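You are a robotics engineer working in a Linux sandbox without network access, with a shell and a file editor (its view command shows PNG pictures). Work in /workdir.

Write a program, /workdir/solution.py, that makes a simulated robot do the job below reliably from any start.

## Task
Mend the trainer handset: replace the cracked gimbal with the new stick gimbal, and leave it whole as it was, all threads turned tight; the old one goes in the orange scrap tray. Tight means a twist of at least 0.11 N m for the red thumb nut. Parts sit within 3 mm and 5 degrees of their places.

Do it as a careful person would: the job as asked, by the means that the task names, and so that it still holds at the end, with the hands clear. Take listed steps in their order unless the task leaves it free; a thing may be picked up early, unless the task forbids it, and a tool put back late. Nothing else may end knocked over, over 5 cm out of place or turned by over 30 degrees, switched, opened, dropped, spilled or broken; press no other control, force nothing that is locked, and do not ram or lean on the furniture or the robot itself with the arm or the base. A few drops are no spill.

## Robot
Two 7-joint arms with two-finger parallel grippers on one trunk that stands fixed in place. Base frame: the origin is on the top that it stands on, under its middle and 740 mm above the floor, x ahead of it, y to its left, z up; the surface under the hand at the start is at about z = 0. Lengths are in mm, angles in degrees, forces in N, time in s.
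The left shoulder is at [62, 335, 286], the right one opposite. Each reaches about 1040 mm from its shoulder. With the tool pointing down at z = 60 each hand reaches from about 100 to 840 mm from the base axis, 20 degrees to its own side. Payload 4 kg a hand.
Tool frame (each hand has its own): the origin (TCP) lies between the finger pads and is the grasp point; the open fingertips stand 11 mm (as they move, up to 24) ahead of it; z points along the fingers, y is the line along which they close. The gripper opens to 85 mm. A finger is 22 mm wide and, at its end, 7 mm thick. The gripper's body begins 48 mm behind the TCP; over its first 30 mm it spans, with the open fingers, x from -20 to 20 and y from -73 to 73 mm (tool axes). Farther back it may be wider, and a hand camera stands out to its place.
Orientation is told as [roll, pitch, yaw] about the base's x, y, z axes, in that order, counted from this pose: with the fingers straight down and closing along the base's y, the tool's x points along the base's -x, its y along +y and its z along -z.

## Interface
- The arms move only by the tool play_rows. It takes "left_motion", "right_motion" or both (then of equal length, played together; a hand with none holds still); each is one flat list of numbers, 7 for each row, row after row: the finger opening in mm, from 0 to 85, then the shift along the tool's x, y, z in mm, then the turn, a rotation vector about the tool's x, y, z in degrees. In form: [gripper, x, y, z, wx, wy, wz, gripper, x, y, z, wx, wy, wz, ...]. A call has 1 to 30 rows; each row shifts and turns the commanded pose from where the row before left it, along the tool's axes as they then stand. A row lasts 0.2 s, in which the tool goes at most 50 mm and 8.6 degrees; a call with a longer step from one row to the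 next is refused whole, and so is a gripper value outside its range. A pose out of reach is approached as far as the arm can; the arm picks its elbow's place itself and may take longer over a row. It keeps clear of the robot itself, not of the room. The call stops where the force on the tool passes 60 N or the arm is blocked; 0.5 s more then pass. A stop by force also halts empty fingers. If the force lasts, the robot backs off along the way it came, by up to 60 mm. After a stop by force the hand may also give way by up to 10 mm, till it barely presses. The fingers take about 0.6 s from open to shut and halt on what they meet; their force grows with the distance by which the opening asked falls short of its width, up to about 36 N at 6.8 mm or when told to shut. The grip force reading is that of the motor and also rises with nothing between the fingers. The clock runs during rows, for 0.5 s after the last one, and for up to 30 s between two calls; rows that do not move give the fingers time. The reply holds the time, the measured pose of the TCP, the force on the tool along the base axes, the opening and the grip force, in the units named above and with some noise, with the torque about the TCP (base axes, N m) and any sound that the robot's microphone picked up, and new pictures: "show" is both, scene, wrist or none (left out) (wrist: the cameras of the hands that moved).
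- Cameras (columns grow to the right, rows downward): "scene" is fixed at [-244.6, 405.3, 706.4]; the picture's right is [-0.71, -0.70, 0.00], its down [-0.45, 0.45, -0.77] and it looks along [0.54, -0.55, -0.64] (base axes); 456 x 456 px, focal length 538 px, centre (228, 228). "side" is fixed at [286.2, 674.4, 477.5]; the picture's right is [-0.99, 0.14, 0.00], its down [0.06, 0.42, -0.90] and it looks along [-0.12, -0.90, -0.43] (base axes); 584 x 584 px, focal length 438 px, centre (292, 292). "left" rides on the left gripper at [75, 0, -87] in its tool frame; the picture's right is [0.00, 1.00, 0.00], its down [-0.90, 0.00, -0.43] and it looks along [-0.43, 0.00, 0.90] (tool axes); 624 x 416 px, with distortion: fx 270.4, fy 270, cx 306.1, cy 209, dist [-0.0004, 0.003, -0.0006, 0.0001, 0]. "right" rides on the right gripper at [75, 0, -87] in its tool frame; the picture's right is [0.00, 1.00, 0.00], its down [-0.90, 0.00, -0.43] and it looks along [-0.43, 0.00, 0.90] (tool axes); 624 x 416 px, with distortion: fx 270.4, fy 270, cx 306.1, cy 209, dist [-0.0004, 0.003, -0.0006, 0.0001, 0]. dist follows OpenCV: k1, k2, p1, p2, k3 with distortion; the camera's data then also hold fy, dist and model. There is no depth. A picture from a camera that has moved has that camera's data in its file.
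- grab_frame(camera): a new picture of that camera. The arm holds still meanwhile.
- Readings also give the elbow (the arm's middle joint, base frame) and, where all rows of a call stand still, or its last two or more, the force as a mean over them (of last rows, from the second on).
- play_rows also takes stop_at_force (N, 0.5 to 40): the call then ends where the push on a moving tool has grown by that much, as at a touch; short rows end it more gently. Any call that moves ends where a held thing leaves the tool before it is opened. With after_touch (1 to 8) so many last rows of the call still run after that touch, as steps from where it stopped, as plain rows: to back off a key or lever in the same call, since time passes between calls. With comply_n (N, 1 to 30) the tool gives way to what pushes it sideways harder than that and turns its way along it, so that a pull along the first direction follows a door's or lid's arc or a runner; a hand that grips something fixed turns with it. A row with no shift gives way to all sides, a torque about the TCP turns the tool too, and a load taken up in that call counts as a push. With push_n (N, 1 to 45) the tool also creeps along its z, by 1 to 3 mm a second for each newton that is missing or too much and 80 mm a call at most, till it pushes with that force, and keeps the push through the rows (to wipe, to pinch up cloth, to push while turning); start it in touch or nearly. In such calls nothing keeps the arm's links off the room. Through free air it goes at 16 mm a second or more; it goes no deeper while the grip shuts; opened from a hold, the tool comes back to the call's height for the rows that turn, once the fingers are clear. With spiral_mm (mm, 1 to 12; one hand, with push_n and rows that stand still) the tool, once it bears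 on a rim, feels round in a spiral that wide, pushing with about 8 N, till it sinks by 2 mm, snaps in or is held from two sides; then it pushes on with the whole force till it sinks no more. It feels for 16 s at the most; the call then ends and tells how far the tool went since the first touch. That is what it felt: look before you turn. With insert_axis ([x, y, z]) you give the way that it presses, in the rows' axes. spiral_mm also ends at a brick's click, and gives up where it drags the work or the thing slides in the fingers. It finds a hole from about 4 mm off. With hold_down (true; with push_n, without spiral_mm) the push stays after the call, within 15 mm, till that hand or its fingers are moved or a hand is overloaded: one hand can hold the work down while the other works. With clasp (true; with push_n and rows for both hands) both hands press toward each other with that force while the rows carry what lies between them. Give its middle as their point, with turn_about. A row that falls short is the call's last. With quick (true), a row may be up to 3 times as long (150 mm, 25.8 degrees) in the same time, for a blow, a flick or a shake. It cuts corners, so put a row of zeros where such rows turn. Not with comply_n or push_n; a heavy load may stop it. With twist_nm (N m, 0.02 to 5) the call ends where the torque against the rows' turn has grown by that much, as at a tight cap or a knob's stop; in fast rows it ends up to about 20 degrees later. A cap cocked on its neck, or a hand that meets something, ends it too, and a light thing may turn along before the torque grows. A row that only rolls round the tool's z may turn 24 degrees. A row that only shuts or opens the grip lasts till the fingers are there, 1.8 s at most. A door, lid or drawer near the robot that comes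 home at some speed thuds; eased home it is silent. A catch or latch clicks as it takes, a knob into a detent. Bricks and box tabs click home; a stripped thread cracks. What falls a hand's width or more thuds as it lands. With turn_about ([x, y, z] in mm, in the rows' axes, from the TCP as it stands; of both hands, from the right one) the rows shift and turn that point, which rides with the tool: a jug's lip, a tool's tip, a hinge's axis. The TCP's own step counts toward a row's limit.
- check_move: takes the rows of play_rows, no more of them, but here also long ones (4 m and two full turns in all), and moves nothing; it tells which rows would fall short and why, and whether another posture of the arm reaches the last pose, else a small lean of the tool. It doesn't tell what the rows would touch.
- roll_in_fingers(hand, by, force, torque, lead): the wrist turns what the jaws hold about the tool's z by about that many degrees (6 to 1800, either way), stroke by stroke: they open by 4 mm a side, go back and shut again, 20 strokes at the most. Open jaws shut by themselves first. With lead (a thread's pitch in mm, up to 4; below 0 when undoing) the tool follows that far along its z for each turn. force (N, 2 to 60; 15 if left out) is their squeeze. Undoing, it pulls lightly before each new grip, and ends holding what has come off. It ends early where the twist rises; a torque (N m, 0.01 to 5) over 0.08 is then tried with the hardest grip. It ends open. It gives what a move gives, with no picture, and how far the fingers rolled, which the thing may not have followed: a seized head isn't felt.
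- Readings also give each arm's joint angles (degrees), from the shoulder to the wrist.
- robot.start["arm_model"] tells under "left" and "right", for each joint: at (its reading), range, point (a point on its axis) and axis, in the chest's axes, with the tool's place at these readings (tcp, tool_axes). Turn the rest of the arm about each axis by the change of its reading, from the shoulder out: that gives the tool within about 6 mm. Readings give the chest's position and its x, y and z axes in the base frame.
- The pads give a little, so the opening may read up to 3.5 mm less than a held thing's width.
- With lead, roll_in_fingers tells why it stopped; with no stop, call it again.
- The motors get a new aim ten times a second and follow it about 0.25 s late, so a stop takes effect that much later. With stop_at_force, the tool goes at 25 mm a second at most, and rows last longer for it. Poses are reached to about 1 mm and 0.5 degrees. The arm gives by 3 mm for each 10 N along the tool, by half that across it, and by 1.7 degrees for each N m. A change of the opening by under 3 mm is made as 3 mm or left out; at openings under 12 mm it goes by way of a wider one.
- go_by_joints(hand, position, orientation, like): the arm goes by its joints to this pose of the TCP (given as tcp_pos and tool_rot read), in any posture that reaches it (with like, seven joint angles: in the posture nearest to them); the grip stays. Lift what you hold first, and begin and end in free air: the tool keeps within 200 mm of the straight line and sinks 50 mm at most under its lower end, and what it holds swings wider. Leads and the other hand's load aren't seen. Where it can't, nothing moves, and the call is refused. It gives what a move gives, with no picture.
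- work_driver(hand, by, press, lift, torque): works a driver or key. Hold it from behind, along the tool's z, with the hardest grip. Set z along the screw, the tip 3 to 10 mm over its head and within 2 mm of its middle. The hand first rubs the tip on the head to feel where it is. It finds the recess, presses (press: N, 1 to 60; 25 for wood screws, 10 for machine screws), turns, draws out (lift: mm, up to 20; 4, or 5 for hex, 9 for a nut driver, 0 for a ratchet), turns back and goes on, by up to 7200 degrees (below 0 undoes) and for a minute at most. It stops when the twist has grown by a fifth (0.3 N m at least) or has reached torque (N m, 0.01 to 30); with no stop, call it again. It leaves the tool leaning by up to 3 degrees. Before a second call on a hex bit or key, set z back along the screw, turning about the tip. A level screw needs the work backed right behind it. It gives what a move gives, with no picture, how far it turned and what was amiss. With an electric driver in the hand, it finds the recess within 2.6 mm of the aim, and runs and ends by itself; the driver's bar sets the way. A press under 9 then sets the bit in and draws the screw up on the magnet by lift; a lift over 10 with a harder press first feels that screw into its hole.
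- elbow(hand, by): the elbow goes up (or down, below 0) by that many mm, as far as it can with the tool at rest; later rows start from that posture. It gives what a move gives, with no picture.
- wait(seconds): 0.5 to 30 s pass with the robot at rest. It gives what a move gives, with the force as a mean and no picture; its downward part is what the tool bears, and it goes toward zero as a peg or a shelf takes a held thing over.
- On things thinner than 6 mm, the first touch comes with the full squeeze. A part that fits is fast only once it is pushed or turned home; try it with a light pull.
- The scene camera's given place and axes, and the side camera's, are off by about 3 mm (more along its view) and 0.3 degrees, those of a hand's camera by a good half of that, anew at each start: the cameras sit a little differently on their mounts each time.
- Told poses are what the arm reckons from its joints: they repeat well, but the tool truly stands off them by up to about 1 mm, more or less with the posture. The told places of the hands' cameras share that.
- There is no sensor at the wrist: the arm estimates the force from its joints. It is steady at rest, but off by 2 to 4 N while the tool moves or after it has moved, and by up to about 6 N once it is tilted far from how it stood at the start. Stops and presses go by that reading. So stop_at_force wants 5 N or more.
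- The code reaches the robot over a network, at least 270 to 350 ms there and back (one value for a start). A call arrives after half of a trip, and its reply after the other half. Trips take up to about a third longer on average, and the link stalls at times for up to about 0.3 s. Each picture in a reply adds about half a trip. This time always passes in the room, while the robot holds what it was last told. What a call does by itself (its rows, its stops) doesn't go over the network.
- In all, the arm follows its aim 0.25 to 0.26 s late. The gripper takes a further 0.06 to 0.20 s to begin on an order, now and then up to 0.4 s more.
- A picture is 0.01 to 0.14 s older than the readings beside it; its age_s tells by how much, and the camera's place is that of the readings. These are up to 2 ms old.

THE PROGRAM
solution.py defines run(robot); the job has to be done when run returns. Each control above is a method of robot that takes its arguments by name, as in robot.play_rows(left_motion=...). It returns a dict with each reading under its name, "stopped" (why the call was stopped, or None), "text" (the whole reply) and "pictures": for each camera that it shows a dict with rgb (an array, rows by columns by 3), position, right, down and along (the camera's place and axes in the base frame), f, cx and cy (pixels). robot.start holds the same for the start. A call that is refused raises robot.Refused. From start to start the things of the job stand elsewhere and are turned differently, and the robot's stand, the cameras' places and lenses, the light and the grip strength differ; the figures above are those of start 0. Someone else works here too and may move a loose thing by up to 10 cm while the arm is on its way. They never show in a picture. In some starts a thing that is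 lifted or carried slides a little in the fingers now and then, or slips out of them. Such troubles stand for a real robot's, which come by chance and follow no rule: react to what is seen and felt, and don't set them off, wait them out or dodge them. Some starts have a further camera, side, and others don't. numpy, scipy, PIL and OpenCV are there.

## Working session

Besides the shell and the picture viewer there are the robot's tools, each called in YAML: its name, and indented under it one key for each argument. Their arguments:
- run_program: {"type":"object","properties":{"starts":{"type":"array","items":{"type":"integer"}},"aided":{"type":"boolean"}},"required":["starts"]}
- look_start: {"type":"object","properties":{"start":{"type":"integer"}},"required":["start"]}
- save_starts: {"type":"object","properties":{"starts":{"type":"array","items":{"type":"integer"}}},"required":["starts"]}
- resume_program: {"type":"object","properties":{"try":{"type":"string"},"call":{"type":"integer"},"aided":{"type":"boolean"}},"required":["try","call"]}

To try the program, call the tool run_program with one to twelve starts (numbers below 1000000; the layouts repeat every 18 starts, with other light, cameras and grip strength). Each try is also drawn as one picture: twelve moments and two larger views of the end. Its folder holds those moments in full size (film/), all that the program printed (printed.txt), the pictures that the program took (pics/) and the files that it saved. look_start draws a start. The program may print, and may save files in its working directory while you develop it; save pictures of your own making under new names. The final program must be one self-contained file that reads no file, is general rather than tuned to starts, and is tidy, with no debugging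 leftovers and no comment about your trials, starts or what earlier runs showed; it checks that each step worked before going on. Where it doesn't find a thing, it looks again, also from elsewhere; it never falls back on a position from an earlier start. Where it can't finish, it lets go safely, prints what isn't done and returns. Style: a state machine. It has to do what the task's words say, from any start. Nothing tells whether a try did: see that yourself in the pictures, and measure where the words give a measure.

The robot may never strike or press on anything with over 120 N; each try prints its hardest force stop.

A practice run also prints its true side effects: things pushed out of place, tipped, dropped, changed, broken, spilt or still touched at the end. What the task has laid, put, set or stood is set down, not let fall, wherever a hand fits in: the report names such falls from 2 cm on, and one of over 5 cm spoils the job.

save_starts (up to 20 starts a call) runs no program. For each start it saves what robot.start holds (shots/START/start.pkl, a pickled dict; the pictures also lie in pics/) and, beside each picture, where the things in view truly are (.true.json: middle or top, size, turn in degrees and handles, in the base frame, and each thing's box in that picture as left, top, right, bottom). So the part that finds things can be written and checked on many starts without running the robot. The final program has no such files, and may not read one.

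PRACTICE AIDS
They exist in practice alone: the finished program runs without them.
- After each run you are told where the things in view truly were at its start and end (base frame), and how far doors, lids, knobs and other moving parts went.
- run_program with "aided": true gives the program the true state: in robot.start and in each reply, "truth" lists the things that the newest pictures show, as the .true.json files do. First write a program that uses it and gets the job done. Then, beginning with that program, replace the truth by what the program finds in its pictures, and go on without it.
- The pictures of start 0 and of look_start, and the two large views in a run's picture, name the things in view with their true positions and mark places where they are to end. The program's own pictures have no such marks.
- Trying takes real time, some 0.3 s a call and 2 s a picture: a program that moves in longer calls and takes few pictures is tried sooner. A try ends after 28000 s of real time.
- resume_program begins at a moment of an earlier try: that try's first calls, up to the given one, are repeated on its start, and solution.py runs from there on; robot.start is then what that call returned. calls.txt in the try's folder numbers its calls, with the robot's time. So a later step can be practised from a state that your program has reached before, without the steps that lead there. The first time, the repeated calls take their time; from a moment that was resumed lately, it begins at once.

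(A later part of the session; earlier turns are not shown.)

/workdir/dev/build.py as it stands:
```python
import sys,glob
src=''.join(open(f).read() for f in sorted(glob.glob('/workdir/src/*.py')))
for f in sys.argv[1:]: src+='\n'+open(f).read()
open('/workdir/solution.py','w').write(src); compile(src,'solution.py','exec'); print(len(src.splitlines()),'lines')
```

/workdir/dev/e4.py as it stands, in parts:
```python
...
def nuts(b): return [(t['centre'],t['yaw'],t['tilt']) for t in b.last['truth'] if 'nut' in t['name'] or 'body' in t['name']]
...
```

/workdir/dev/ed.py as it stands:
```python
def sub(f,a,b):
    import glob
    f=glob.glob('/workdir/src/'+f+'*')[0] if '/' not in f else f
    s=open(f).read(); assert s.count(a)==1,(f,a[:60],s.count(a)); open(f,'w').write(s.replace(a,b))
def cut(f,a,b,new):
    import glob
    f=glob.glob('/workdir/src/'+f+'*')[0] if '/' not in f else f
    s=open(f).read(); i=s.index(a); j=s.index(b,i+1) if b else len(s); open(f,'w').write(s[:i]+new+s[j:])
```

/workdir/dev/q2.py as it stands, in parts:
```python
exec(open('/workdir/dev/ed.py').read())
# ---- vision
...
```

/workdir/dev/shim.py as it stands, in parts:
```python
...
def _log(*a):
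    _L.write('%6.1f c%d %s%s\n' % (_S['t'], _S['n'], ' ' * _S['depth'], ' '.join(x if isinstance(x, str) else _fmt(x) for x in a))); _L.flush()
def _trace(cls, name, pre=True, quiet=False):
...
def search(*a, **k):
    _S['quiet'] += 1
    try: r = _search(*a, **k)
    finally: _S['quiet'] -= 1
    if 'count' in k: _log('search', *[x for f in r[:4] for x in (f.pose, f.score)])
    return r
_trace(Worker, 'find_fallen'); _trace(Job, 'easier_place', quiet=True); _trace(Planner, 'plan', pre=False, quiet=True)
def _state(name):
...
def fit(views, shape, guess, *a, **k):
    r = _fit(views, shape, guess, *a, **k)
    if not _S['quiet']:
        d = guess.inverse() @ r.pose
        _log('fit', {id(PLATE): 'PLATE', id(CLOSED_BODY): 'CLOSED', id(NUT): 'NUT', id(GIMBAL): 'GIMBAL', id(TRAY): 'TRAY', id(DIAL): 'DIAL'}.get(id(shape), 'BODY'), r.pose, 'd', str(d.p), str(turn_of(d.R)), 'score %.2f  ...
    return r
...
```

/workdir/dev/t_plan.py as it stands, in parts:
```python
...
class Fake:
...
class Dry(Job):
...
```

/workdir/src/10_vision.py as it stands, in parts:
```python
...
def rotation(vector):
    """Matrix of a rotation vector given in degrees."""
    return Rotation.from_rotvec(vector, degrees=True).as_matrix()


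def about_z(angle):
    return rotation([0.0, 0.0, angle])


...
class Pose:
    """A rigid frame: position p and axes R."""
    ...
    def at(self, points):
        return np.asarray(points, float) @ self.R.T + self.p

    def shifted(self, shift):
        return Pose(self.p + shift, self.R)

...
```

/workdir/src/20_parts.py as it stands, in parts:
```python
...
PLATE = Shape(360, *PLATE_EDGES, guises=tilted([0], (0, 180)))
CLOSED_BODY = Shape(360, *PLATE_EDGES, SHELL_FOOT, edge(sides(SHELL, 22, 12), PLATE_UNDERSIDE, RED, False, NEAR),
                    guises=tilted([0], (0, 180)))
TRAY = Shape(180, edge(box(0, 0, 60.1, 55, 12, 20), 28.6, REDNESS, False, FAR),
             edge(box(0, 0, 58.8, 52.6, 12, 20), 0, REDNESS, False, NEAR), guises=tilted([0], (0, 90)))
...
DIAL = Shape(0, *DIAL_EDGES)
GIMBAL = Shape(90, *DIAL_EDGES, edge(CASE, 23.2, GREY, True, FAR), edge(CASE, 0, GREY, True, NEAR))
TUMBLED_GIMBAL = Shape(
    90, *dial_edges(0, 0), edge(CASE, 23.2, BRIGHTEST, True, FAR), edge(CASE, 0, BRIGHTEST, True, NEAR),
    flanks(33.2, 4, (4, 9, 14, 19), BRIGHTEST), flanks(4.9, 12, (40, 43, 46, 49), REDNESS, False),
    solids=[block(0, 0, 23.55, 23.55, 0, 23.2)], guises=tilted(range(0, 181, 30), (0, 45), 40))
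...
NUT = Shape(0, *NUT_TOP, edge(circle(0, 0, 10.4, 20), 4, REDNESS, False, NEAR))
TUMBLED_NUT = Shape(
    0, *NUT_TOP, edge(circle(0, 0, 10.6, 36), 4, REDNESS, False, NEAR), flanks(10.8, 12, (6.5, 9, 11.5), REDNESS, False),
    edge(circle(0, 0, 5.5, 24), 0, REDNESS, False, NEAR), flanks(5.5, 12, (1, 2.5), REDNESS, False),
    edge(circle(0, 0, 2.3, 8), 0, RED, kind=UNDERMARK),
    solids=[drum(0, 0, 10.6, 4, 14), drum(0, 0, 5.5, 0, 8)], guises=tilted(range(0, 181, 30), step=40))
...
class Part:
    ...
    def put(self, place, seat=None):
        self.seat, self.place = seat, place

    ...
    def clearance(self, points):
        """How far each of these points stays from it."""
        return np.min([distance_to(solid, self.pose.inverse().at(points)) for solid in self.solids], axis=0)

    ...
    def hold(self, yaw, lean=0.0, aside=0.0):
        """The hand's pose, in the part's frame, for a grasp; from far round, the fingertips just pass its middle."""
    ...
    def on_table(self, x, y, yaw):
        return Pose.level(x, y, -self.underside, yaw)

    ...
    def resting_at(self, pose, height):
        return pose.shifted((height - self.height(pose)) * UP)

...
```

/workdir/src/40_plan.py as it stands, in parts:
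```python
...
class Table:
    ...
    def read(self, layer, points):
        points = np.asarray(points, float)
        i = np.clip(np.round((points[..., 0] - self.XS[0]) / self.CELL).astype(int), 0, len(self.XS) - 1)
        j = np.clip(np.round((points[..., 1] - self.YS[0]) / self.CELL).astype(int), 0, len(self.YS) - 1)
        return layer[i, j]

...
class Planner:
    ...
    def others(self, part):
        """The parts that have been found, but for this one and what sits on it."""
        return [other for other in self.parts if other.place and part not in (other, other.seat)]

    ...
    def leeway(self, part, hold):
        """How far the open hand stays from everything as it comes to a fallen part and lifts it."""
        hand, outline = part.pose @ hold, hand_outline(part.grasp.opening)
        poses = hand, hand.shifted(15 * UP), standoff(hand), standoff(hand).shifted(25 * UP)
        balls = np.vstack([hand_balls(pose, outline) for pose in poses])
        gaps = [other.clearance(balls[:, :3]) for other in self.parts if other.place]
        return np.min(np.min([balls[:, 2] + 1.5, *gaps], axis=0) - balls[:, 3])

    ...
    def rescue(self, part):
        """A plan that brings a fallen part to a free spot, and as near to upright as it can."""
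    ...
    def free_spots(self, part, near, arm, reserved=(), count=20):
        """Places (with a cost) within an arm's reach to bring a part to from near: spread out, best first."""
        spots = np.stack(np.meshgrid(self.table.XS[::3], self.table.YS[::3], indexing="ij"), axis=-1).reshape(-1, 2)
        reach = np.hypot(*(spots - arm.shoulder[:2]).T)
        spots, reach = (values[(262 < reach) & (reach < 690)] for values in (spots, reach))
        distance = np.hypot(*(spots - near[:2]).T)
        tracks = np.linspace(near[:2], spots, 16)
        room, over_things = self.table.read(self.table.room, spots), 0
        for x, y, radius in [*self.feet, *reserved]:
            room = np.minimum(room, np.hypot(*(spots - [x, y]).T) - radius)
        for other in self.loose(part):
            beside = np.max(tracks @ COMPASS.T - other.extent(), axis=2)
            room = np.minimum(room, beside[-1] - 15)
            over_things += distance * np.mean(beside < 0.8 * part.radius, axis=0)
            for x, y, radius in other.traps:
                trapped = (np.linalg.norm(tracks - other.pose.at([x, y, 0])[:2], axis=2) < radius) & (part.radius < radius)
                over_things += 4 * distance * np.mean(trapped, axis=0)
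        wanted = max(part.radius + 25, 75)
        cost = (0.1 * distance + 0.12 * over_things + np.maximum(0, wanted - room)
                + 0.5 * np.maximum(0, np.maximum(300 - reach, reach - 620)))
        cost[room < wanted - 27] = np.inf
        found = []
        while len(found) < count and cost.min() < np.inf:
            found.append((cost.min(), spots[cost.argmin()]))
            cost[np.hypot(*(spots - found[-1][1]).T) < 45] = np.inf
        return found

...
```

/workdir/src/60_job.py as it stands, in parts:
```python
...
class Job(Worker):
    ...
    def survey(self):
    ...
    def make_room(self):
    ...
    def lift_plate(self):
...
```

```bash
cd /workdir && python - <<'E'
exec(open('dev/ed.py').read())
sub('40',"tracks = np.linspace(near[:2], spots, 16)","tracks = np.linspace(near[:2], spots, 24)")
sub('40',"over_things += 4 * distance * np.mean(trapped, axis=0)","over_things += 3 * distance * np.mean(trapped, axis=0)")
sub('dev/shim.py',"    if 'count' in k: _log('search', *[x for f in r[:4] for x in (f.pose, f.score)])\n    return r","    if len(a) > 6: _log('search', _NAMES.get(id(a[1])), 'within %.0f' % a[3], *[x for f in r[:3] for x in (f.pose, f.score)])\n    return r\n_NAMES = {id(globals()[n]): n for n in 'PLATE CLOSED_BODY NUT GIMBAL TRAY DIAL TUMBLED_NUT TUMBLED_GIMBAL'.split()}")
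sub('dev/shim.py',"_trace(Worker, 'find_fallen'); ","_trace(Worker, 'find_fallen'); _trace(Planner, 'rescue', quiet=True); ")
sub('dev/shim.py',"{id(PLATE): 'PLATE', id(CLOSED_BODY): 'CLOSED', id(NUT): 'NUT', id(GIMBAL): 'GIMBAL', id(TRAY): 'TRAY', id(DIAL): 'DIAL'}.get(id(shape), 'BODY')","_NAMES.get(id(shape), 'BODY').replace('CLOSED_BODY', 'CLOSED')")
E
cat > dev/t_rescue.py <<'E'
exec(open('/workdir/dev/t_plan.py').read().split('ims=[]')[0])
n=int(sys.argv[1]); j=Dry(Fake(n)); j.n=n; j.out=''; pl=j.planner; H=j.handset
j.survey(); j.make_room()
for a in j.arms: a.stowed=a is not j.main
rng=np.random.default_rng(int(sys.argv[2]))
def trial(part,label,x,y,z,tilt,toward,spin=0):
    keep=part.place,part.seat
    pose=Pose([0,0,0],about_z(toward)@rotation([0,tilt,0])@about_z(spin)); pose=pose.shifted(-pose.at(part.middle)+[x,y,0]); pose=part.resting_at(pose,z)
    part.put(H.pose@pose); part.fallen=True; t0=time.time()
    pen=min(o.clearance(part.pose.at(part.hull)).min() for o in pl.others(part))
    p=pl.rescue(part)
    print(f'{label} ({x},{y},{z}) tilt{tilt} to{toward} gap{pen:.0f}:', f'{p.arm.hand[0]} c{p.cost:.0f} hold{p.hold.tilt:.0f} hand{(part.pose@p.hold).tilt:.0f} lee{pl.leeway(part,p.hold):.1f} goal tilt{p.goal.tilt:.0f}' if p else 'NONE', '%.0fs'%(time.time()-t0),flush=True)
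    part.place,part.seat=keep; part.fallen=False
nut=j.nuts[1]
for a in [(20,82,0,0,0),(30,100,0,0,0),(45,85,0,0,0),(20,110,0,0,0),(50,-84,0,0,0),(100,0,0,0,0),(100,0,0,90,0),(100,0,0,90,90),(130,0,0,180,0),(100,20,0,180,0),(22,30,41,0,0),(22,30,41,180,0),(47,14,39,25,90),(16,-40,41,90,45),(140,30,0,28,45)]:
    trial(nut,'nut',*a)
for nut in j.nuts:
    nut.put(nut.on_table(*pl.free_spots(nut,nut.pose.p,j.main)[0][1],0))
j.lift_plate()
g=j.old
for a in [(47,0,14,20,0),(0,0,14,0,0),(20,40,14,30,90),(47,10,20,90,90),(0,-30,14,90,0),(115,0,0,90,0),(115,0,0,90,90),(130,0,0,127,0),(115,0,0,127,90),(113,0,0,0,0),(0,-96,0,0,0),(0,-100,0,40,-90),(100,0,0,35,0)]:
    trial(g,'gim',*a)
E
(timeout 550 python dev/t_rescue.py 5 0 > /tmp/r5.txt 2>&1 &) ; timeout 550 python dev/t_rescue.py 1 0 > /tmp/r1.txt 2>&1; sleep 5; paste -d'|' /tmp/r5.txt <(cut -d: -f2 /tmp/r1.txt)
```

```text
nut (20,82,0) tilt0 to0 gap-3: NONE 12s| NONE 7s
nut (30,100,0) tilt0 to0 gap6: r c56 hold0 hand0 lee3.3 goal tilt0 3s| l c21 hold0 hand0 lee3.3 goal tilt0 4s
nut (45,85,0) tilt0 to0 gap1: NONE 19s| NONE 13s
nut (20,110,0) tilt0 to0 gap6: r c41 hold0 hand0 lee3.6 goal tilt0 2s| l c20 hold0 hand0 lee3.6 goal tilt0 1s
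nut (50,-84,0) tilt0 to0 gap1: l c50 hold0 hand0 lee5.0 goal tilt0 1s| l c46 hold0 hand0 lee5.0 goal tilt0 1s
nut (100,0,0) tilt0 to0 gap-1: r c37 hold0 hand0 lee5.0 goal tilt0 2s| l c23 hold0 hand0 lee5.0 goal tilt0 1s
nut (100,0,0) tilt90 to0 gap1: r c160 hold60 hand30 lee3.5 goal tilt20 1s| l c150 hold60 hand30 lee3.5 goal tilt20 1s
nut (100,0,0) tilt90 to90 gap-1: NONE 3s| NONE 3s
nut (130,0,0) tilt180 to0 gap29: r c187 hold140 hand40 lee3.4 goal tilt100 2s| l c187 hold140 hand40 lee3.4 goal tilt100 2s
nut (100,20,0) tilt180 to0 gap-0: r c124 hold170 hand10 lee2.3 goal tilt130 7s| l c116 hold170 hand10 lee2.3 goal tilt130 8s
nut (22,30,41) tilt0 to0 gap0: r c53 hold0 hand0 lee3.7 goal tilt0 2s| l c36 hold0 hand0 lee2.7 goal tilt0 4s
nut (22,30,41) tilt180 to0 gap0: r c147 hold170 hand10 lee2.7 goal tilt130 4s| l c155 hold170 hand10 lee2.9 goal tilt130 6s
nut (47,14,39) tilt25 to90 gap-1: r c86 hold10 hand15 lee2.6 goal tilt0 1s| l c86 hold10 hand15 lee2.6 goal tilt0 4s
nut (16,-40,41) tilt90 to45 gap-1: r c185 hold50 hand40 lee2.6 goal tilt10 1s| l c179 hold50 hand40 lee2.6 goal tilt10 1s
nut (140,30,0) tilt28 to45 gap39: r c102 hold0 hand28 lee4.0 goal tilt0 1s| l c107 hold0 hand28 lee4.0 goal tilt0 2s
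gim (47,0,14) tilt20 to0 gap-8: r c102 hold0 hand20 lee5.9 goal tilt0 2s| l c88 hold0 hand20 lee8.6 goal tilt0 3s
gim (0,0,14) tilt0 to0 gap-8: r c63 hold0 hand0 lee11.1 goal tilt0 2s| l c50 hold0 hand0 lee11.1 goal tilt0 5s
gim (20,40,14) tilt30 to90 gap-8: r c122 hold0 hand30 lee5.1 goal tilt0 2s| l c99 hold0 hand30 lee4.7 goal tilt0 2s
gim (47,10,20) tilt90 to90 gap-2: r c218 hold50 hand40 lee4.5 goal tilt10 1s| l c200 hold50 hand40 lee4.5 goal tilt10 1s
gim (0,-30,14) tilt90 to0 gap-8: l c148 hold90 hand0 lee0.5 goal tilt50 2s| l c163 hold90 hand0 lee0.5 goal tilt50 3s
gim (115,0,0) tilt90 to0 gap13: r c199 hold50 hand40 lee5.4 goal tilt10 1s| l c160 hold60 hand30 lee5.4 goal tilt20 1s
gim (115,0,0) tilt90 to90 gap1: NONE 2s| NONE 2s
gim (130,0,0) tilt127 to0 gap16: r c189 hold90 hand37 lee5.5 goal tilt50 1s| l c144 hold100 hand27 lee5.4 goal tilt60 1s
gim (115,0,0) tilt127 to90 gap1: NONE 2s| NONE 3s
gim (113,0,0) tilt0 to0 gap0: r c42 hold0 hand0 lee2.6 goal tilt0 4s| l c42 hold0 hand0 lee11.1 goal tilt0 2s
gim (0,-96,0) tilt0 to0 gap-2: l c52 hold0 hand0 lee10.7 goal tilt0 1s| NONE 53s
gim (0,-100,0) tilt40 to-90 gap0: l c181 hold0 hand40 lee6.5 goal tilt0 1s| NONE 21s
gim (100,0,0) tilt35 to0 gap2: r c124 hold0 hand35 lee3.7 goal tilt0 2s| l c119 hold0 hand35 lee6.9 goal tilt0 2s
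```

```bash
cd /workdir && python dev/build.py dev/shim.py dev/chaos.py
```

```text
2080 lines
```

run_program:
  starts: [5,8,10,13]
  aided: true

```text
start 5: the program ran to its end; ended at 3934 s after 1449 calls; force stops 0; side effects: none; picture: runs/023_start5/film.png
truly, at the start (base frame, mm): blue handset body middle [289.0, 16.0, 27.0], turned -68.0 degrees; stick gimbal middle [259.0, 54.0, 40.0], turned -68.0 degrees; stick gimbal middle [120.0, 96.0, 26.0], turned -51.0 degrees; handset faceplate middle [276.0, 11.0, 48.0], turned -68.0 degrees; red thumb nut middle [229.0, -8.0, 48.0], turned -68.0 degrees; red thumb nut middle [324.0, 30.0, 48.0], turned -68.0 degrees; cracked gimbal middle [294.0, -33.0, 40.0], turned -68.0 degrees; orange scrap tray top [317.0, -227.0, 4.0], turned 87.0 degrees; leaflet middle [551.0, 115.0, 133.0], turned -86.0 degrees; orange scrap tray middle [317.0, -227.0, 15.0], turned -93.0 degrees
truly, at the end (base frame, mm): blue handset body middle [288.0, 15.0, 27.0], turned -68.0 degrees; stick gimbal middle [258.0, 53.0, 40.0], turned -68.0 degrees; stick gimbal middle [293.0, -34.0, 40.0], turned -68.0 degrees; handset faceplate middle [276.0, 10.0, 48.0], turned -68.0 degrees; red thumb nut middle [228.0, -9.0, 48.0], turned 113.0 degrees; red thumb nut middle [323.0, 29.0, 48.0], turned 150.0 degrees; cracked gimbal middle [316.0, -229.0, 30.0], turned -48.0 degrees; orange scrap tray top [317.0, -227.0, 4.0], turned 87.0 degrees
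UNDO_NUTS: dropped thumb n
UNDO_NUTS: dropped thumb n
LIFT_PLATE: dropped facepla
SCRAP_OLD: dropped cracked
FIT_NEW: dropped new gim
FIT_NEW: dropped new gim
FIT_PLATE: dropped facepla
FIT_PLATE: dropped facepla
FIT_PLATE: the right hand was stopped: stopped in row 5 (right hand): the force on the tool changed by as much as was asked; the commanded pose now lies on the row's line, as far along as the tool got
DO_UP_NUTS: dropped thumb n
DO_UP_NUTS: dropped thumb n
DO_UP_NUTS: dropped thumb n
DO_UP_NUTS: dropped thumb n
The handset is mended.
sim 3934 real 5129 calls 1449

start 8: the program ran to its end; ended at 1763 s after 683 calls; force stops 0; side effects: none; picture: runs/023_start8/film.png
truly, at the start (base frame, mm): blue handset body middle [290.0, 80.0, 27.0], turned -120.0 degrees; stick gimbal middle [302.0, 127.0, 40.0], turned -120.0 degrees; stick gimbal middle [247.0, 243.0, 26.0], turned 105.0 degrees; handset faceplate middle [278.0, 87.0, 48.0], turned -120.0 degrees; red thumb nut middle [234.0, 112.0, 48.0], turned -120.0 degrees; red thumb nut middle [322.0, 61.0, 48.0], turned -120.0 degrees; cracked gimbal middle [255.0, 46.0, 40.0], turned -120.0 degrees; orange scrap tray top [250.0, -173.0, 4.0], turned 118.0 degrees; leaflet middle [578.0, 70.0, 133.0], turned -91.0 degrees; orange scrap tray middle [250.0, -173.0, 15.0], turned -62.0 degrees
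truly, at the end (base frame, mm): blue handset body middle [286.0, 76.0, 27.0], turned -120.0 degrees; stick gimbal middle [298.0, 123.0, 40.0], turned -120.0 degrees; stick gimbal middle [517.0, 354.0, 26.0], turned 179.0 degrees; handset faceplate middle [341.0, 460.0, 10.0], turned -48.0 degrees; red thumb nut middle [160.0, -51.0, 7.0], turned -1.0 degrees; red thumb nut middle [415.0, 310.0, 7.0], turned 102.0 degrees; cracked gimbal middle [250.0, -174.0, 30.0], turned -151.0 degrees; orange scrap tray top [250.0, -174.0, 4.0], turned 118.0 degrees; leaflet middle [550.0, 132.0, 152.0], turned -134.0 degrees
UNDO_NUTS: dropped thumb n
UNDO_NUTS: dropped thumb n
LIFT_PLATE: dropped facepla
SCRAP_OLD: dropped cracked
FIT_NEW: dropped new gim
FIT_NEW: the left hand fell short
FIT_NEW: the left hand was stopped: stopped in row 2 (left hand): the arm was blocked (hand on something outside); the commanded pose is now the measured one
FIT_NEW: the left hand was stopped: stopped in row 3 (left hand): the arm was blocked (hand on something outside); the commanded pose is now the measured one
FIT_NEW: the left hand fell short
FIT_NEW: the left hand was stopped: stopped in row 2 (left hand): the arm was blocked (hand on something outside); the commanded pose is now the measured one
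FIT_NEW: the left hand was stopped: stopped in row 2 (left hand): the arm was blocked (hand on something outside); the commanded pose is now the measured one
FIT_NEW: the left hand was stopped: stopped in row 2 (left hand): the arm was blocked (hand on something outside); the commanded pose is now the measured one
FIT_NEW: the left hand was stopped: stopped in row 2 (left hand): the arm was blocked (hand on something outside); the commanded pose is now the measured one
FIT_NEW: the left hand was stopped: stopped in row 2 (left hand): the arm was blocked (hand on something outside); the commanded pose is now the measured one
FIT_NEW: the left hand was stopped: stopped in row 2 (left hand): the arm was blocked (hand on something outside); the commanded pose is now the measured one
FIT_NEW: the left hand was stopped: stopped in row 2 (left hand): the arm was blocked (hand on something outside); the commanded pose is now the measured one
While letting go: the left hand was stopped: stopped in row 4 (left hand): the arm was blocked (hand on something outside); the commanded pose is now the measured one
Not done: fit the new gimbal; put the faceplate back; put the thumb nuts back and tighten them; leave the handset where it was; check the work
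sim 1763 real 2504 calls 683

start 10: the program ran to its end; ended at 3916 s after 1473 calls; force stops 0; side effects: none; picture: runs/023_start10/film.png
truly, at the start (base frame, mm): blue handset body middle [283.0, -60.0, 27.0], turned -129.0 degrees; stick gimbal middle [302.0, -15.0, 40.0], turned -129.0 degrees; stick gimbal middle [177.0, 120.0, 26.0], turned 65.0 degrees; handset faceplate middle [272.0, -52.0, 48.0], turned -129.0 degrees; red thumb nut middle [233.0, -20.0, 48.0], turned -129.0 degrees; red thumb nut middle [312.0, -83.0, 48.0], turned -129.0 degrees; cracked gimbal middle [243.0, -88.0, 40.0], turned -129.0 degrees; orange scrap tray top [252.0, -329.0, 4.0], turned 99.0 degrees; leaflet middle [548.0, -85.0, 133.0], turned -86.0 degrees; orange scrap tray middle [252.0, -329.0, 15.0], turned -81.0 degrees
truly, at the end (base frame, mm): blue handset body middle [281.0, -64.0, 27.0], turned -142.0 degrees; stick gimbal middle [310.0, -25.0, 40.0], turned -143.0 degrees; stick gimbal middle [235.0, -82.0, 40.0], turned 37.0 degrees; handset faceplate middle [272.0, -54.0, 48.0], turned -143.0 degrees; red thumb nut middle [241.0, -13.0, 48.0], turned 51.0 degrees; red thumb nut middle [303.0, -94.0, 48.0], turned 91.0 degrees; cracked gimbal middle [252.0, -330.0, 30.0], turned -126.0 degrees; orange scrap tray top [252.0, -329.0, 4.0], turned 99.0 degrees
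UNDO_NUTS: dropped thumb n
UNDO_NUTS: dropped thumb n
UNDO_NUTS: the thumb nut can't be stood up
LIFT_PLATE: dropped facepla
SCRAP_OLD: dropped cracked
FIT_NEW: dropped new gim
FIT_NEW: dropped new gim
FIT_PLATE: dropped facepla
FIT_PLATE: dropped facepla
DO_UP_NUTS: dropped thumb n
DO_UP_NUTS: dropped thumb n
DO_UP_NUTS: dropped thumb n
DO_UP_NUTS: dropped thumb n
The handset is mended.
sim 3916 real 5090 calls 1470

start 13: the program ran to its end; ended at 5118 s after 1564 calls; force stops 0; side effects: none; picture: runs/023_start13/film.png
truly, at the start (base frame, mm): blue handset body middle [315.0, 60.0, 27.0], turned -73.0 degrees; stick gimbal middle [288.0, 101.0, 40.0], turned -73.0 degrees; stick gimbal middle [382.0, 284.0, 26.0], turned -69.0 degrees; handset faceplate middle [302.0, 56.0, 48.0], turned -73.0 degrees; red thumb nut middle [253.0, 41.0, 48.0], turned -73.0 degrees; red thumb nut middle [351.0, 71.0, 48.0], turned -73.0 degrees; cracked gimbal middle [316.0, 11.0, 40.0], turned -73.0 degrees; orange scrap tray top [186.0, -176.0, 4.0], turned 108.0 degrees; leaflet middle [606.0, 62.0, 133.0], turned -94.0 degrees; orange scrap tray middle [186.0, -176.0, 15.0], turned -72.0 degrees
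truly, at the end (base frame, mm): blue handset body middle [314.0, 60.0, 27.0], turned -73.0 degrees; stick gimbal middle [287.0, 100.0, 40.0], turned -73.0 degrees; stick gimbal middle [381.0, 281.0, 26.0], turned -69.0 degrees; handset faceplate middle [341.0, 460.0, 10.0], turned -1.0 degrees; red thumb nut middle [114.0, 145.0, 7.0], turned -62.0 degrees; red thumb nut middle [385.0, -170.0, 7.0], turned 120.0 degrees; cracked gimbal middle [277.0, -157.0, 24.0], turned -179.0 degrees; orange scrap tray top [182.0, -178.0, 4.0], turned 109.0 degrees
UNDO_NUTS: dropped thumb n
UNDO_NUTS: the right hand fell short
UNDO_NUTS: the right arm finds no way to [ 51.1 169.5 150. ]
UNDO_NUTS: the right arm finds no way to [ 59.  160.7 150. ]
UNDO_NUTS: dropped thumb n
UNDO_NUTS: the fingers missed the thumb nut
LIFT_PLATE: dropped facepla
SCRAP_OLD: dropped cracked
SCRAP_OLD: the cracked gimbal can't be stood up
SCRAP_OLD: the cracked gimbal is nowhere to be seen
SCRAP_OLD: the cracked gimbal is nowhere to be seen
SCRAP_OLD: the cracked gimbal is nowhere to be seen
SCRAP_OLD: the cracked gimbal is nowhere to be seen
SCRAP_OLD: the cracked gimbal is nowhere to be seen
SCRAP_OLD: the cracked gimbal is nowhere to be seen
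SCRAP_OLD: the cracked gimbal is nowhere to be seen
SCRAP_OLD: the cracked gimbal is nowhere to be seen
SCRAP_OLD: the cracked gimbal is nowhere to be seen
SCRAP_OLD: the cracked gimbal is nowhere to be seen
Not done: put the cracked gimbal in the scrap tray; fit the new gimbal; put the faceplate back; put the thumb nuts back and tighten them; leave the handset where it was; check the work
sim 5117 real 6285 calls 1554
```

```bash
cd /workdir && cat dev/lg.py && grep -n "DROP\|fell short\|=====" runs/023_start8/log.txt | head -30
```

```text
import sys,re
# usage: lg.py run from to [drop-regex]
run,a,b=sys.argv[1],int(sys.argv[2]),int(sys.argv[3]); drop=sys.argv[4] if len(sys.argv)>4 else None
for l in open(f'/workdir/runs/{run}/log.txt'):
    m=re.match(r'\s*[\d.]+ c(\d+) ',l)
    if m and a<=int(m[1])<=b:
        l=re.sub(r' +',' ',l.strip()); l=l.split(' ',1)[1]
        if drop and re.search(drop,l): continue
        l=re.sub(r' j3 -?\d+ j7 -?\d+','',l).replace(', ',' ').replace('. play ','').replace('handset faceplate','plate').replace('red thumb ','').replace('.0 ',' ').replace('.0]',']').replace('score ','s').replace('seen ','v')
        print(l[:190])
1:   0.0 c0 ===== SURVEY real 0
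25:  25.0 c9 ===== MAKE_ROOM real 51
28:  25.0 c9 ===== INSPECT real 54
55:  66.7 c18 ===== UNDO_NUTS real 92
402: 290.6 c154   DROP thumb nut at <66.8 -43.8 80.0 y-8.9>
505: 453.0 c208 ===== UNDO_NUTS real 770
852: 677.2 c345   DROP thumb nut at <-0.1 51.4 62.3 y0.0>
1021: 979.0 c434 ===== UNDO_NUTS real 1564
1022: 979.0 c434 ===== LIFT_PLATE real 1564
1043:1005.0 c445  DROP faceplate at <-296.7 -76.1 -10.0 y55.8>
1146:1218.2 c499 ===== LIFT_PLATE real 1859
1147:1218.2 c499 ===== SCRAP_OLD real 1859
1174:1265.6 c513  DROP cracked gimbal at <125.4 39.9 68.0 y4.8>
1279:1470.9 c567 ===== SCRAP_OLD real 2178
1334:1536.9 c590 ===== FIT_NEW real 2253
1410:1604.9 c619   DROP new gimbal at <-82.5 -4.6 80.0 y110.3>
1473:1719.1 c651     !! the left hand fell short
1474:1719.1 c651    !! the left hand fell short
1475:1719.1 c651   !! the left hand fell short
1476:1719.1 c651  !! the left hand fell short
1508:1731.5 c659     !! the left hand fell short
1509:1731.5 c659    !! the left hand fell short
1510:1731.5 c659   !! the left hand fell short
1511:1731.5 c659  !! the left hand fell short
```

View /workdir/runs/023_start8/film.png

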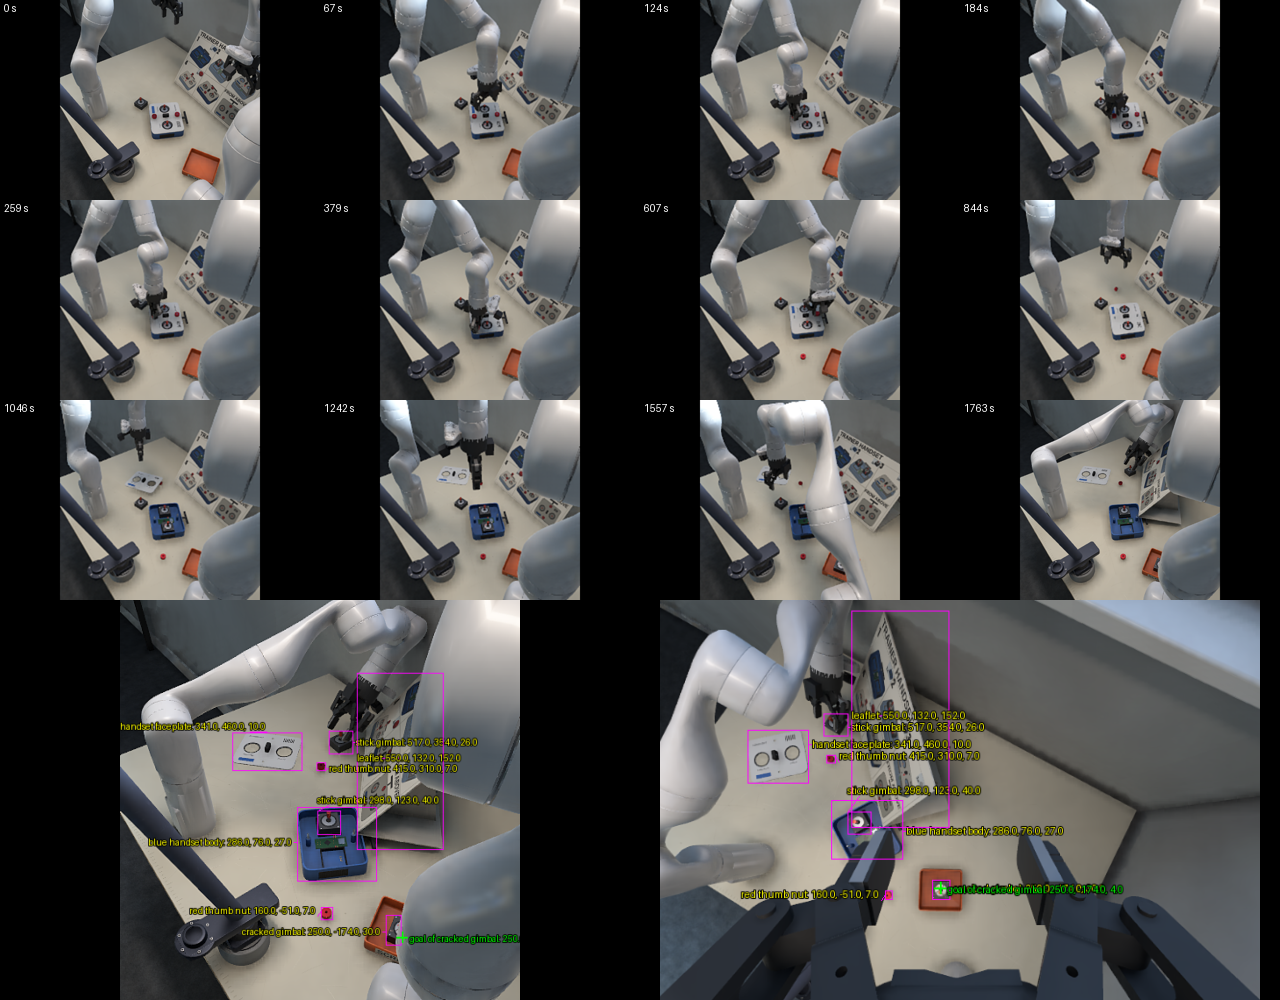

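```bash
cd /workdir && python dev/lg.py 023_start8 619 666 'travel|look (left|right)$' | cut -c1-230
```

```text
c619 l 3 [339.8 250.6 47.8] [0.1 0.3 97.5] F [-0.2 0.1 -0.2] M 0.01 w 47.9
c619 DROP new gimbal at <-82.5 -4.6 80 y110.3>
c620 l 9 [306.3 140.6 113] [0 0.2 79.1] F [-0.2 -0.3 1] M 0.17 w 0.0
c620 !! dropped new gim
c620 !! dropped new gim
c620 recover
c621 l 1 [306.4 140.6 113.2] [-0.1 0.2 79.1] F [-0.2 -0.3 1.1] M 0.17 w 0.0
c622 l 1 [306.4 140.6 113.1] [0 0.2 79.1] F [-0.1 -0.3 1.1] M 0.17 w 12.0
c623 l 2 [305.7 140.7 151] [-0.2 0.2 79.1] F [-0.4 0 -0.2] M 0.1 w 12.0
c623 retrieve new gimbal
c623 find_fallen new gimbal
c624 . go_b l 0 [306.5 139.8 225.8] [0 -0.2 2.3] F [0 0.1 0.8] M 0 w 12.0
c625 l 1 [306.4 139.9 225.6] [0 -0.1 2.3] F [0.1 0 0.7] M 0 w 85.1
c626 TRUE stick gimbal [382 223 24] y-109 t90
c627 . go_b l 0 [306.5 140.6 174.8] [0 -0.1 93.3] F [-0.4 0.6 2.9] M 0.16 w 85.1
c629 . go_b l 0 [306.6 140.6 224.5] [0.1 0 -168.8] F [-0.7 0.3 -0.6] M 0.09 w 85.1
c631 . go_b l 0 [306.5 140.4 174.8] [0 0.1 -77.5] F [-1.3 0.3 2.9] M 0.14 w 85.1
c632 search DIAL within 110 <257.7 42.5 19 y94.1 t34.8> 0.20 <255.6 44.4 9.6 y27.8 t26.6> 0.17
c632 search TUMBLED_GIMBAL within 110 <386 198.4 24.3 y101.3 t90.5> 0.98 <381.5 221.3 24.3 y100.6 t89.7> 0.57 <254.3 45.3 35.4 y-82.4 t163.5> 0.56
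c633 . go_b l 0 [383.9 210.3 175.3] [-0.3 0.1 19.7] F [0.3 -0.7 1.4] M 0.12 w 85.1
c635 . go_b l 0 [384 210.3 125.1] [0.3 -0.1 110.6] F [-0.1 -0.9 1.5] M 0.2 w 85.1
c637 l 1 [383.3 210.6 150.5] [0.2 0 110.5] F [0.7 -0.1 0] M 0.12 w 85.1
c638 . go_b l 0 [383.9 209.9 175] [0.1 0 -151.4] F [-0.3 -0.4 1.1] M 0.14 w 85.1
c640 . go_b l 0 [383.9 210.6 125.2] [-0.1 0.1 -60.2] F [0 -0.3 2.9] M 0.22 w 85.1
c641 search DIAL within 25 <346.6 238.6 14.9 y-33.3 t42.5> 0.18 <360.4 192.5 42.7 y39.9 t36.5> 0.08
c641 search TUMBLED_GIMBAL within 25 <386.1 198.3 23.8 y-79.1 t90.1> 0.96 <380.4 204.5 51.6 y158.4 t125.4> 0.36 <381.8 204.7 51.8 y-153.3 t125.3> 0.28
c641 find_fallen -> (.,.,.,.)
c641 may_stay new gimbal
c641 may_stay -> False
c641 rescue new gimbal
c641 rescue -> (167.63,left,<14.6 -0 24.3 y180 t50.0>,<505 370 4.2 y-6.9 t10.0>)
c641 pick_up new gimbal (167.63,left,<14.6 -0 24.3 y180 t50.0>,<505 370 4.2 y-6.9 t10.0>)
c641 approach left new gimbal <14.6 -0 24.3 y180 t50.0>
c642 l 1 [384.1 209.9 150.2] [0 0 -60.2] F [-0.7 -0.9 -0.2] M 0 w 85.1
c643 . go_b l 0 [378.8 235.8 150.1] [0.3 40.2 101] F [-0.1 -0.6 2.8] M 0.29 w 85.1
c644 l 1 [378.7 235.8 150] [0.3 40.2 101] F [0 -0.7 2.8] M 0.28 w 61.9
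c645 l 19 [12] [378.8 235.9 55.5] [0.4 40.2 101.1] F [-1 -1 2.5] M 0.38 w 61.9
c646 l 1 [12] [379 235.9 55.6] [0.3 40.2 101] F [-1 -1.1 2.6] M 0.39 w 61.9
c647 l 5 [12] [381.2 222.1 38.9] [0.3 40.1 101] F [0.4 0.4 1.9] M 0.23 w 61.9
c648 l 1 [381.2 221.7 38.8] [-0.2 39.9 100.7] F [0.5 0.6 2] M 0.17 w 47.9
c649 TRUE stick gimbal [381 223 24] y-88 t90
c649 fit GIMBAL <385.8 197.1 29.2 y-79.6 t93.9> d [ 5.1 -0.1 -0.8] [-0.3 -4. 0. ] s0.85 v0.91
c649 set_down <505 370 4.2 y-6.9 t10.0>
c649 carry <505 370 4.2 y-6.9 t10.0>
c650 l 3 [380.8 222.3 52.8] [-0.2 39.9 100.7] F [0.1 -0.8 -1.6] M 0.12 w 47.9
c651 l 16 [513.8 374.3 51.7] [1.7 -34.2 173.1] F [-14.3 6.8 17.2] M 0.32 w 47.9
c651 !! the left hand fell short
c651 !! the left hand fell short
c651 !! the left hand fell short
c651 !! the left hand fell short
c651 recover
c652 l 1 [513.8 374.1 52] [1.7 -34.3 173] F [-14.3 7.2 18.6] M 0.4 w 47.9
c652 park [513.8 374.1 52. ]
c652 plan -> (116.77,left,<14.6 -0 24.3 y180 t50.0>,<505 370 4.2 y-7 t10.0>)
c652 set_down <505 370 4.2 y-7 t10.0>
c652 carry <505 370 4.2 y-7 t10.0>
c653 l 1 [513.8 374.6 49.6] [1.8 -33.8 172.9] F [-15.8 7.2 20.4] M 0.35 w 47.9
c654 l 2 [530.7 360.3 71.2] [0.8 -35.3 171.8] F [4.9 1.3 -2.5] M 0.15 w 47.9 STOP stopped in row 2 (left hand): the arm was blocked (hand on something outside); the commanded pose is now the
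c654 !! the left hand was stopped: stopped in row 2 (left hand): the arm was blocked (hand on something outside); the commanded pose is now the measured one
c654 !! the left hand was stopped: stopped in row 2 (left hand): the arm was blocked (hand on something outside); the commanded pose is now the measured one
c654 !! the left hand was stopped: stopped in row 2 (left hand): the arm was blocked (hand on something outside); the commanded pose is now the measured one
c654 !! the left hand was stopped: stopped in row 2 (left hand): the arm was blocked (hand on something outside); the commanded pose is now the measured one
c654 recover
c655 l 1 [529.5 359.8 71.6] [0.9 -35.6 171.8] F [1.1 -0.5 2.2] M -0.02 w 47.9
c655 park [529.5 359.8 71.6]
c655 plan -> (117.95,left,<14.6 -0 24.3 y180 t50.0>,<520 370 4.2 y-6.7 t10.0>)
c655 set_down <520 370 4.2 y-6.7 t10.0>
c655 carry <520 370 4.2 y-6.7 t10.0>
c656 l 4 [529.9 362.1 50.8] [1.7 -33.3 171.8] F [-3.9 3.5 10.2] M 0.35 w 47.9
c657 l 3 [527.2 364.7 60.1] [0.5 -36 173.5] F [1.8 0.3 1] M 0.01 w 47.9 STOP stopped in row 3 (left hand): the arm was blocked (hand on something outside); the commanded pose is now the meas
c657 !! the left hand was stopped: stopped in row 3 (left hand): the arm was blocked (hand on something outside); the commanded pose is now the measured one
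c657 !! the left hand was stopped: stopped in row 3 (left hand): the arm was blocked (hand on something outside); the commanded pose is now the measured one
c657 !! the left hand was stopped: stopped in row 3 (left hand): the arm was blocked (hand on something outside); the commanded pose is now the measured one
c657 !! the left hand was stopped: stopped in row 3 (left hand): the arm was blocked (hand on something outside); the commanded pose is now the measured one
c657 recover
c658 l 1 [526.7 364.2 60.1] [0.5 -36.1 173.5] F [1.1 0.3 1.9] M 0.09 w 47.9
c658 park [526.7 364.2 60.1]
c658 plan -> (119.24,left,<14.6 -0 24.3 y180 t50.0>,<520 370 4.2 y-5.7 t10.0>)
c658 set_down <520 370 4.2 y-5.7 t10.0>
c658 carry <520 370 4.2 y-5.7 t10.0>
c659 l 3 [531.5 364.1 55.1] [0.4 -35 173.5] F [-1.4 -0.6 3.2] M -0.01 w 47.9
c659 !! the left hand fell short
c659 !! the left hand fell short
c659 !! the left hand fell short
c659 !! the left hand fell short
c659 recover
c660 l 1 [531.6 364.1 55.1] [0.5 -35 173.5] F [-1.4 -0.5 3.2] M -0.01 w 47.9
c660 park [531.6 364.1 55.1]
c660 plan -> (123.77,left,<14.6 -0 24.3 y180 t50.0>,<535 385 4.2 y41 t10.0>)
c660 set_down <535 385 4.2 y41 t10.0>
c660 carry <535 385 4.2 y41 t10.0>
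c661 l 2 [533.4 364.1 53.9] [0.8 -34.6 173.2] F [-0.4 -0.9 2] M -0.13 w 47.9 STOP stopped in row 2 (left hand): the arm was blocked (hand on something outside); the commanded pose is now the
c661 !! the left hand was stopped: stopped in row 2 (left hand): the arm was blocked (hand on something outside); the commanded pose is now the measured one
c661 !! the left hand was stopped: stopped in row 2 (left hand): the arm was blocked (hand on something outside); the commanded pose is now the measured one
c661 !! the left hand was stopped: stopped in row 2 (left hand): the arm was blocked (hand on something outside); the commanded pose is now the measured one
c661 !! the left hand was stopped: stopped in row 2 (left hand): the arm was blocked (hand on something outside); the commanded pose is now the measured one
c661 recover
c662 l 1 [533.1 364.1 54.1] [0.8 -34.7 173.3] F [0 -0.5 1.9] M -0.09 w 47.9
c662 park [533.1 364.1 54.1]
c662 plan -> (123.44,left,<14.6 -0 24.3 y180 t50.0>,<535 385 4.2 y40.9 t10.0>)
c662 set_down <535 385 4.2 y40.9 t10.0>
c662 carry <535 385 4.2 y40.9 t10.0>
c663 l 1 [535.6 364.8 51.8] [0.4 -34.1 173.6] F [-0.6 -0.7 2.6] M -0.08 w 47.9
c664 l 7 [531.3 360.7 46.9] [0.7 -35 174.2] F [-1.4 0.1 1.5] M -0.05 w 47.9 STOP stopped in row 2 (left hand): the arm was blocked (hand on something outside); the commanded pose is now the 
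c664 !! the left hand was stopped: stopped in row 2 (left hand): the arm was blocked (hand on something outside); the commanded pose is now the measured one
c664 !! the left hand was stopped: stopped in row 2 (left hand): the arm was blocked (hand on something outside); the commanded pose is now the measured one
c664 !! the left hand was stopped: stopped in row 2 (left hand): the arm was blocked (hand on something outside); the commanded pose is now the measured one
c664 !! the left hand was stopped: stopped in row 2 (left hand): the arm was blocked (hand on something outside); the commanded pose is now the measured one
c664 recover
c665 l 1 [531.2 360.6 46.9] [0.8 -35 174.2] F [-1.2 0.2 1.4] M -0.03 w 47.9
c665 park [531.2 360.6 46.9]
c665 plan -> (124.19,left,<14.6 -0 24.3 y180 t50.0>,<535 385 4.2 y42.2 t10.0>)
c665 set_down <535 385 4.2 y42.2 t10.0>
c665 carry <535 385 4.2 y42.2 t10.0>
c666 l 1 [531.3 360.7 47.9] [0.7 -35 174.2] F [-1.6 0.2 1.1] M -0.01 w 47.9
```

```bash
cd /workdir && for s in 5 10 13 8; do echo == $s; python dev/lg.py 023_start$s 0 2000 | grep -E "DROP|TRUE|rescue ->|may_stay ->|search .* within 25|!! [^d]" | awk '/DROP/{n=0} {if(n++<16)print}' | uniq | grep -vE "TRUE (blue|orange)|search DIAL" | cut -c1-150 > /tmp/s$s.txt; wc -l /tmp/s$s.txt; done; cat /tmp/s13.txt
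```

```text
== 5
144 /tmp/s5.txt
== 10
164 /tmp/s10.txt
== 13
58 /tmp/s13.txt
== 8
76 /tmp/s8.txt
c4 TRUE stick gimbal [288 101 40] y-73 t0
c4 TRUE stick gimbal [382 284 26] y-69 t0
c4 TRUE plate [302 56 48] y-73 t0
c4 TRUE nut [253 41 48] y-73 t0
c4 TRUE nut [351 71 48] y-73 t0
c4 TRUE cracked gimbal [316 11 40] y-73 t0
c31 TRUE nut [253 41 49] y17 t0
c34 TRUE nut [253 41 49] y-163 t0
c38 TRUE nut [253 41 49] y8 t0
c40 TRUE nut [253 41 49] y55 t0
c43 TRUE nut [253 41 50] y106 t0
c48 TRUE nut [253 41 50] y17 t0
c52 TRUE nut [253 41 50] y26 t0
c54 TRUE nut [253 41 50] y82 t0
c167 DROP thumb nut at <11.4 -89.1 72 y-6.3>
c174 TRUE nut [148 36 10] y69 t90
c189 search TUMBLED_NUT within 25 <154.6 33.9 9.5 y137.6 t87.6> 0.88 <152.5 34.2 4.5 y134 t60.8> 0.62 <151.3 31.5 14.2 y110.9 t115.0> 0.60
c189 may_stay -> False
c189 rescue -> (164.62,right,<-18.8 -10.8 12.8 y-150 t80.0>,<70 160 4 y98.6 t40.0>)
c198 TRUE nut [149 36 10] y69 t90
c208 TRUE nut [68 166 9] y-27 t44
c224 search TUMBLED_NUT within 25 <72 160.7 4.2 y122 t49.3> 0.99 <72.3 161 4.3 y-147.4 t48.4> 0.99 <70.8 159.5 4.3 y31 t52.9> 0.99
c224 may_stay -> False
c224 rescue -> (147.73,right,<-15.7 0 27.5 y0 t30.0>,<70 160 0 y123.2>)
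c230 !! the right hand fell short
c251 search TUMBLED_NUT within 25 <71.1 159.7 4.1 y31.8 t51.4> 0.99 <72.3 160.4 5 y122.2 t51.3> 0.99 <72 160.5 4.3 y121.7 t50.1> 0.99
c251 may_stay -> False
c583 DROP thumb nut at <20.9 -85.5 72 y-21.4>
c590 TRUE nut [231 -17 7] y15 t180
c605 search TUMBLED_NUT within 25 <230.8 -16.3 13.7 y2.9 t178.8> 0.85 <230.8 -16.3 13.7 y17.5 t178.6> 0.85 <232.6 -16.2 -4.1 y-179.6 t8.6> 0.83
c605 may_stay -> False
c605 rescue -> (136.10,left,<6.7 -3.9 -12 y-30 t170.0>,<340 -170 17.4 y108.2 t130.0>)
c612 !! the fingers missed the thumb nut
c617 TRUE nut [212 47 7] y22 t180
c632 search TUMBLED_NUT within 25 <211 47.9 14.1 y76.9 t177.7> 0.87 <211 47.9 14 y87.9 t178.0> 0.86 <213.3 48.4 -3.6 y87.9 t10.8> 0.82
c632 may_stay -> False
c632 rescue -> (153.55,left,<-0 -7.8 -12 y90 t170.0>,<340 -170 17.4 y90.6 t130.0>)
c640 TRUE nut [212 48 7] y22 t180
c649 TRUE nut [325 -171 7] y23 t180
c664 search TUMBLED_NUT within 25 <325.2 -170.2 13.8 y-12.1 t178.2> 0.80 <325.2 -170.2 13.8 y-13.2 t178.1> 0.79 <331.1 -173.7 12.2 y-139.8 t134.6> 0.7
c664 may_stay -> False
c740 DROP faceplate at <-279.8 168.4 28 y56.3>
c747 TRUE stick gimbal [381 281 26] y-69 t0
c747 TRUE plate [386 363 25] y-22 t12
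c762 search PLATE within 25 <381 353.8 -22.5 y-22 t12.4> 0.99 <381 353.9 -22.5 y158 t12.2> 0.71 <416.5 314.4 22.6 y-44.8 t36.5> 0.11
c762 may_stay -> False
c762 rescue -> (57.24,left,<0 0 68.7 y-90.0>,<340 460 -38 y-1.3>)
c779 TRUE plate [341 460 10] y-1 t0
c794 search PLATE within 25 <339.9 459.8 -38.6 y-1.3> 1.00 <339.9 459.8 -38.6 y178.7> 0.71 <364.6 439.9 -34.5 y-33.2 t7.1> 0.12
c794 may_stay -> True
c807 DROP cracked gimbal at <108.2 -78.3 68 y0.2>
c814 TRUE cracked gimbal [277 -157 24] y-179 t90
c829 search TUMBLED_GIMBAL within 25 <260.1 -137.5 23.5 y-48.5 t90.5> 0.96 <275.5 -154.9 23.5 y-48.6 t89.7> 0.55 <260.5 -137.2 24.7 y6.8 t92.0> 0.52
c829 may_stay -> False
c829 !! the cracked gimbal can't be stood up
c899 !! the cracked gimbal is nowhere to be seen
c968 !! the cracked gimbal is nowhere to be seen
c1037 !! the cracked gimbal is nowhere to be seen
```

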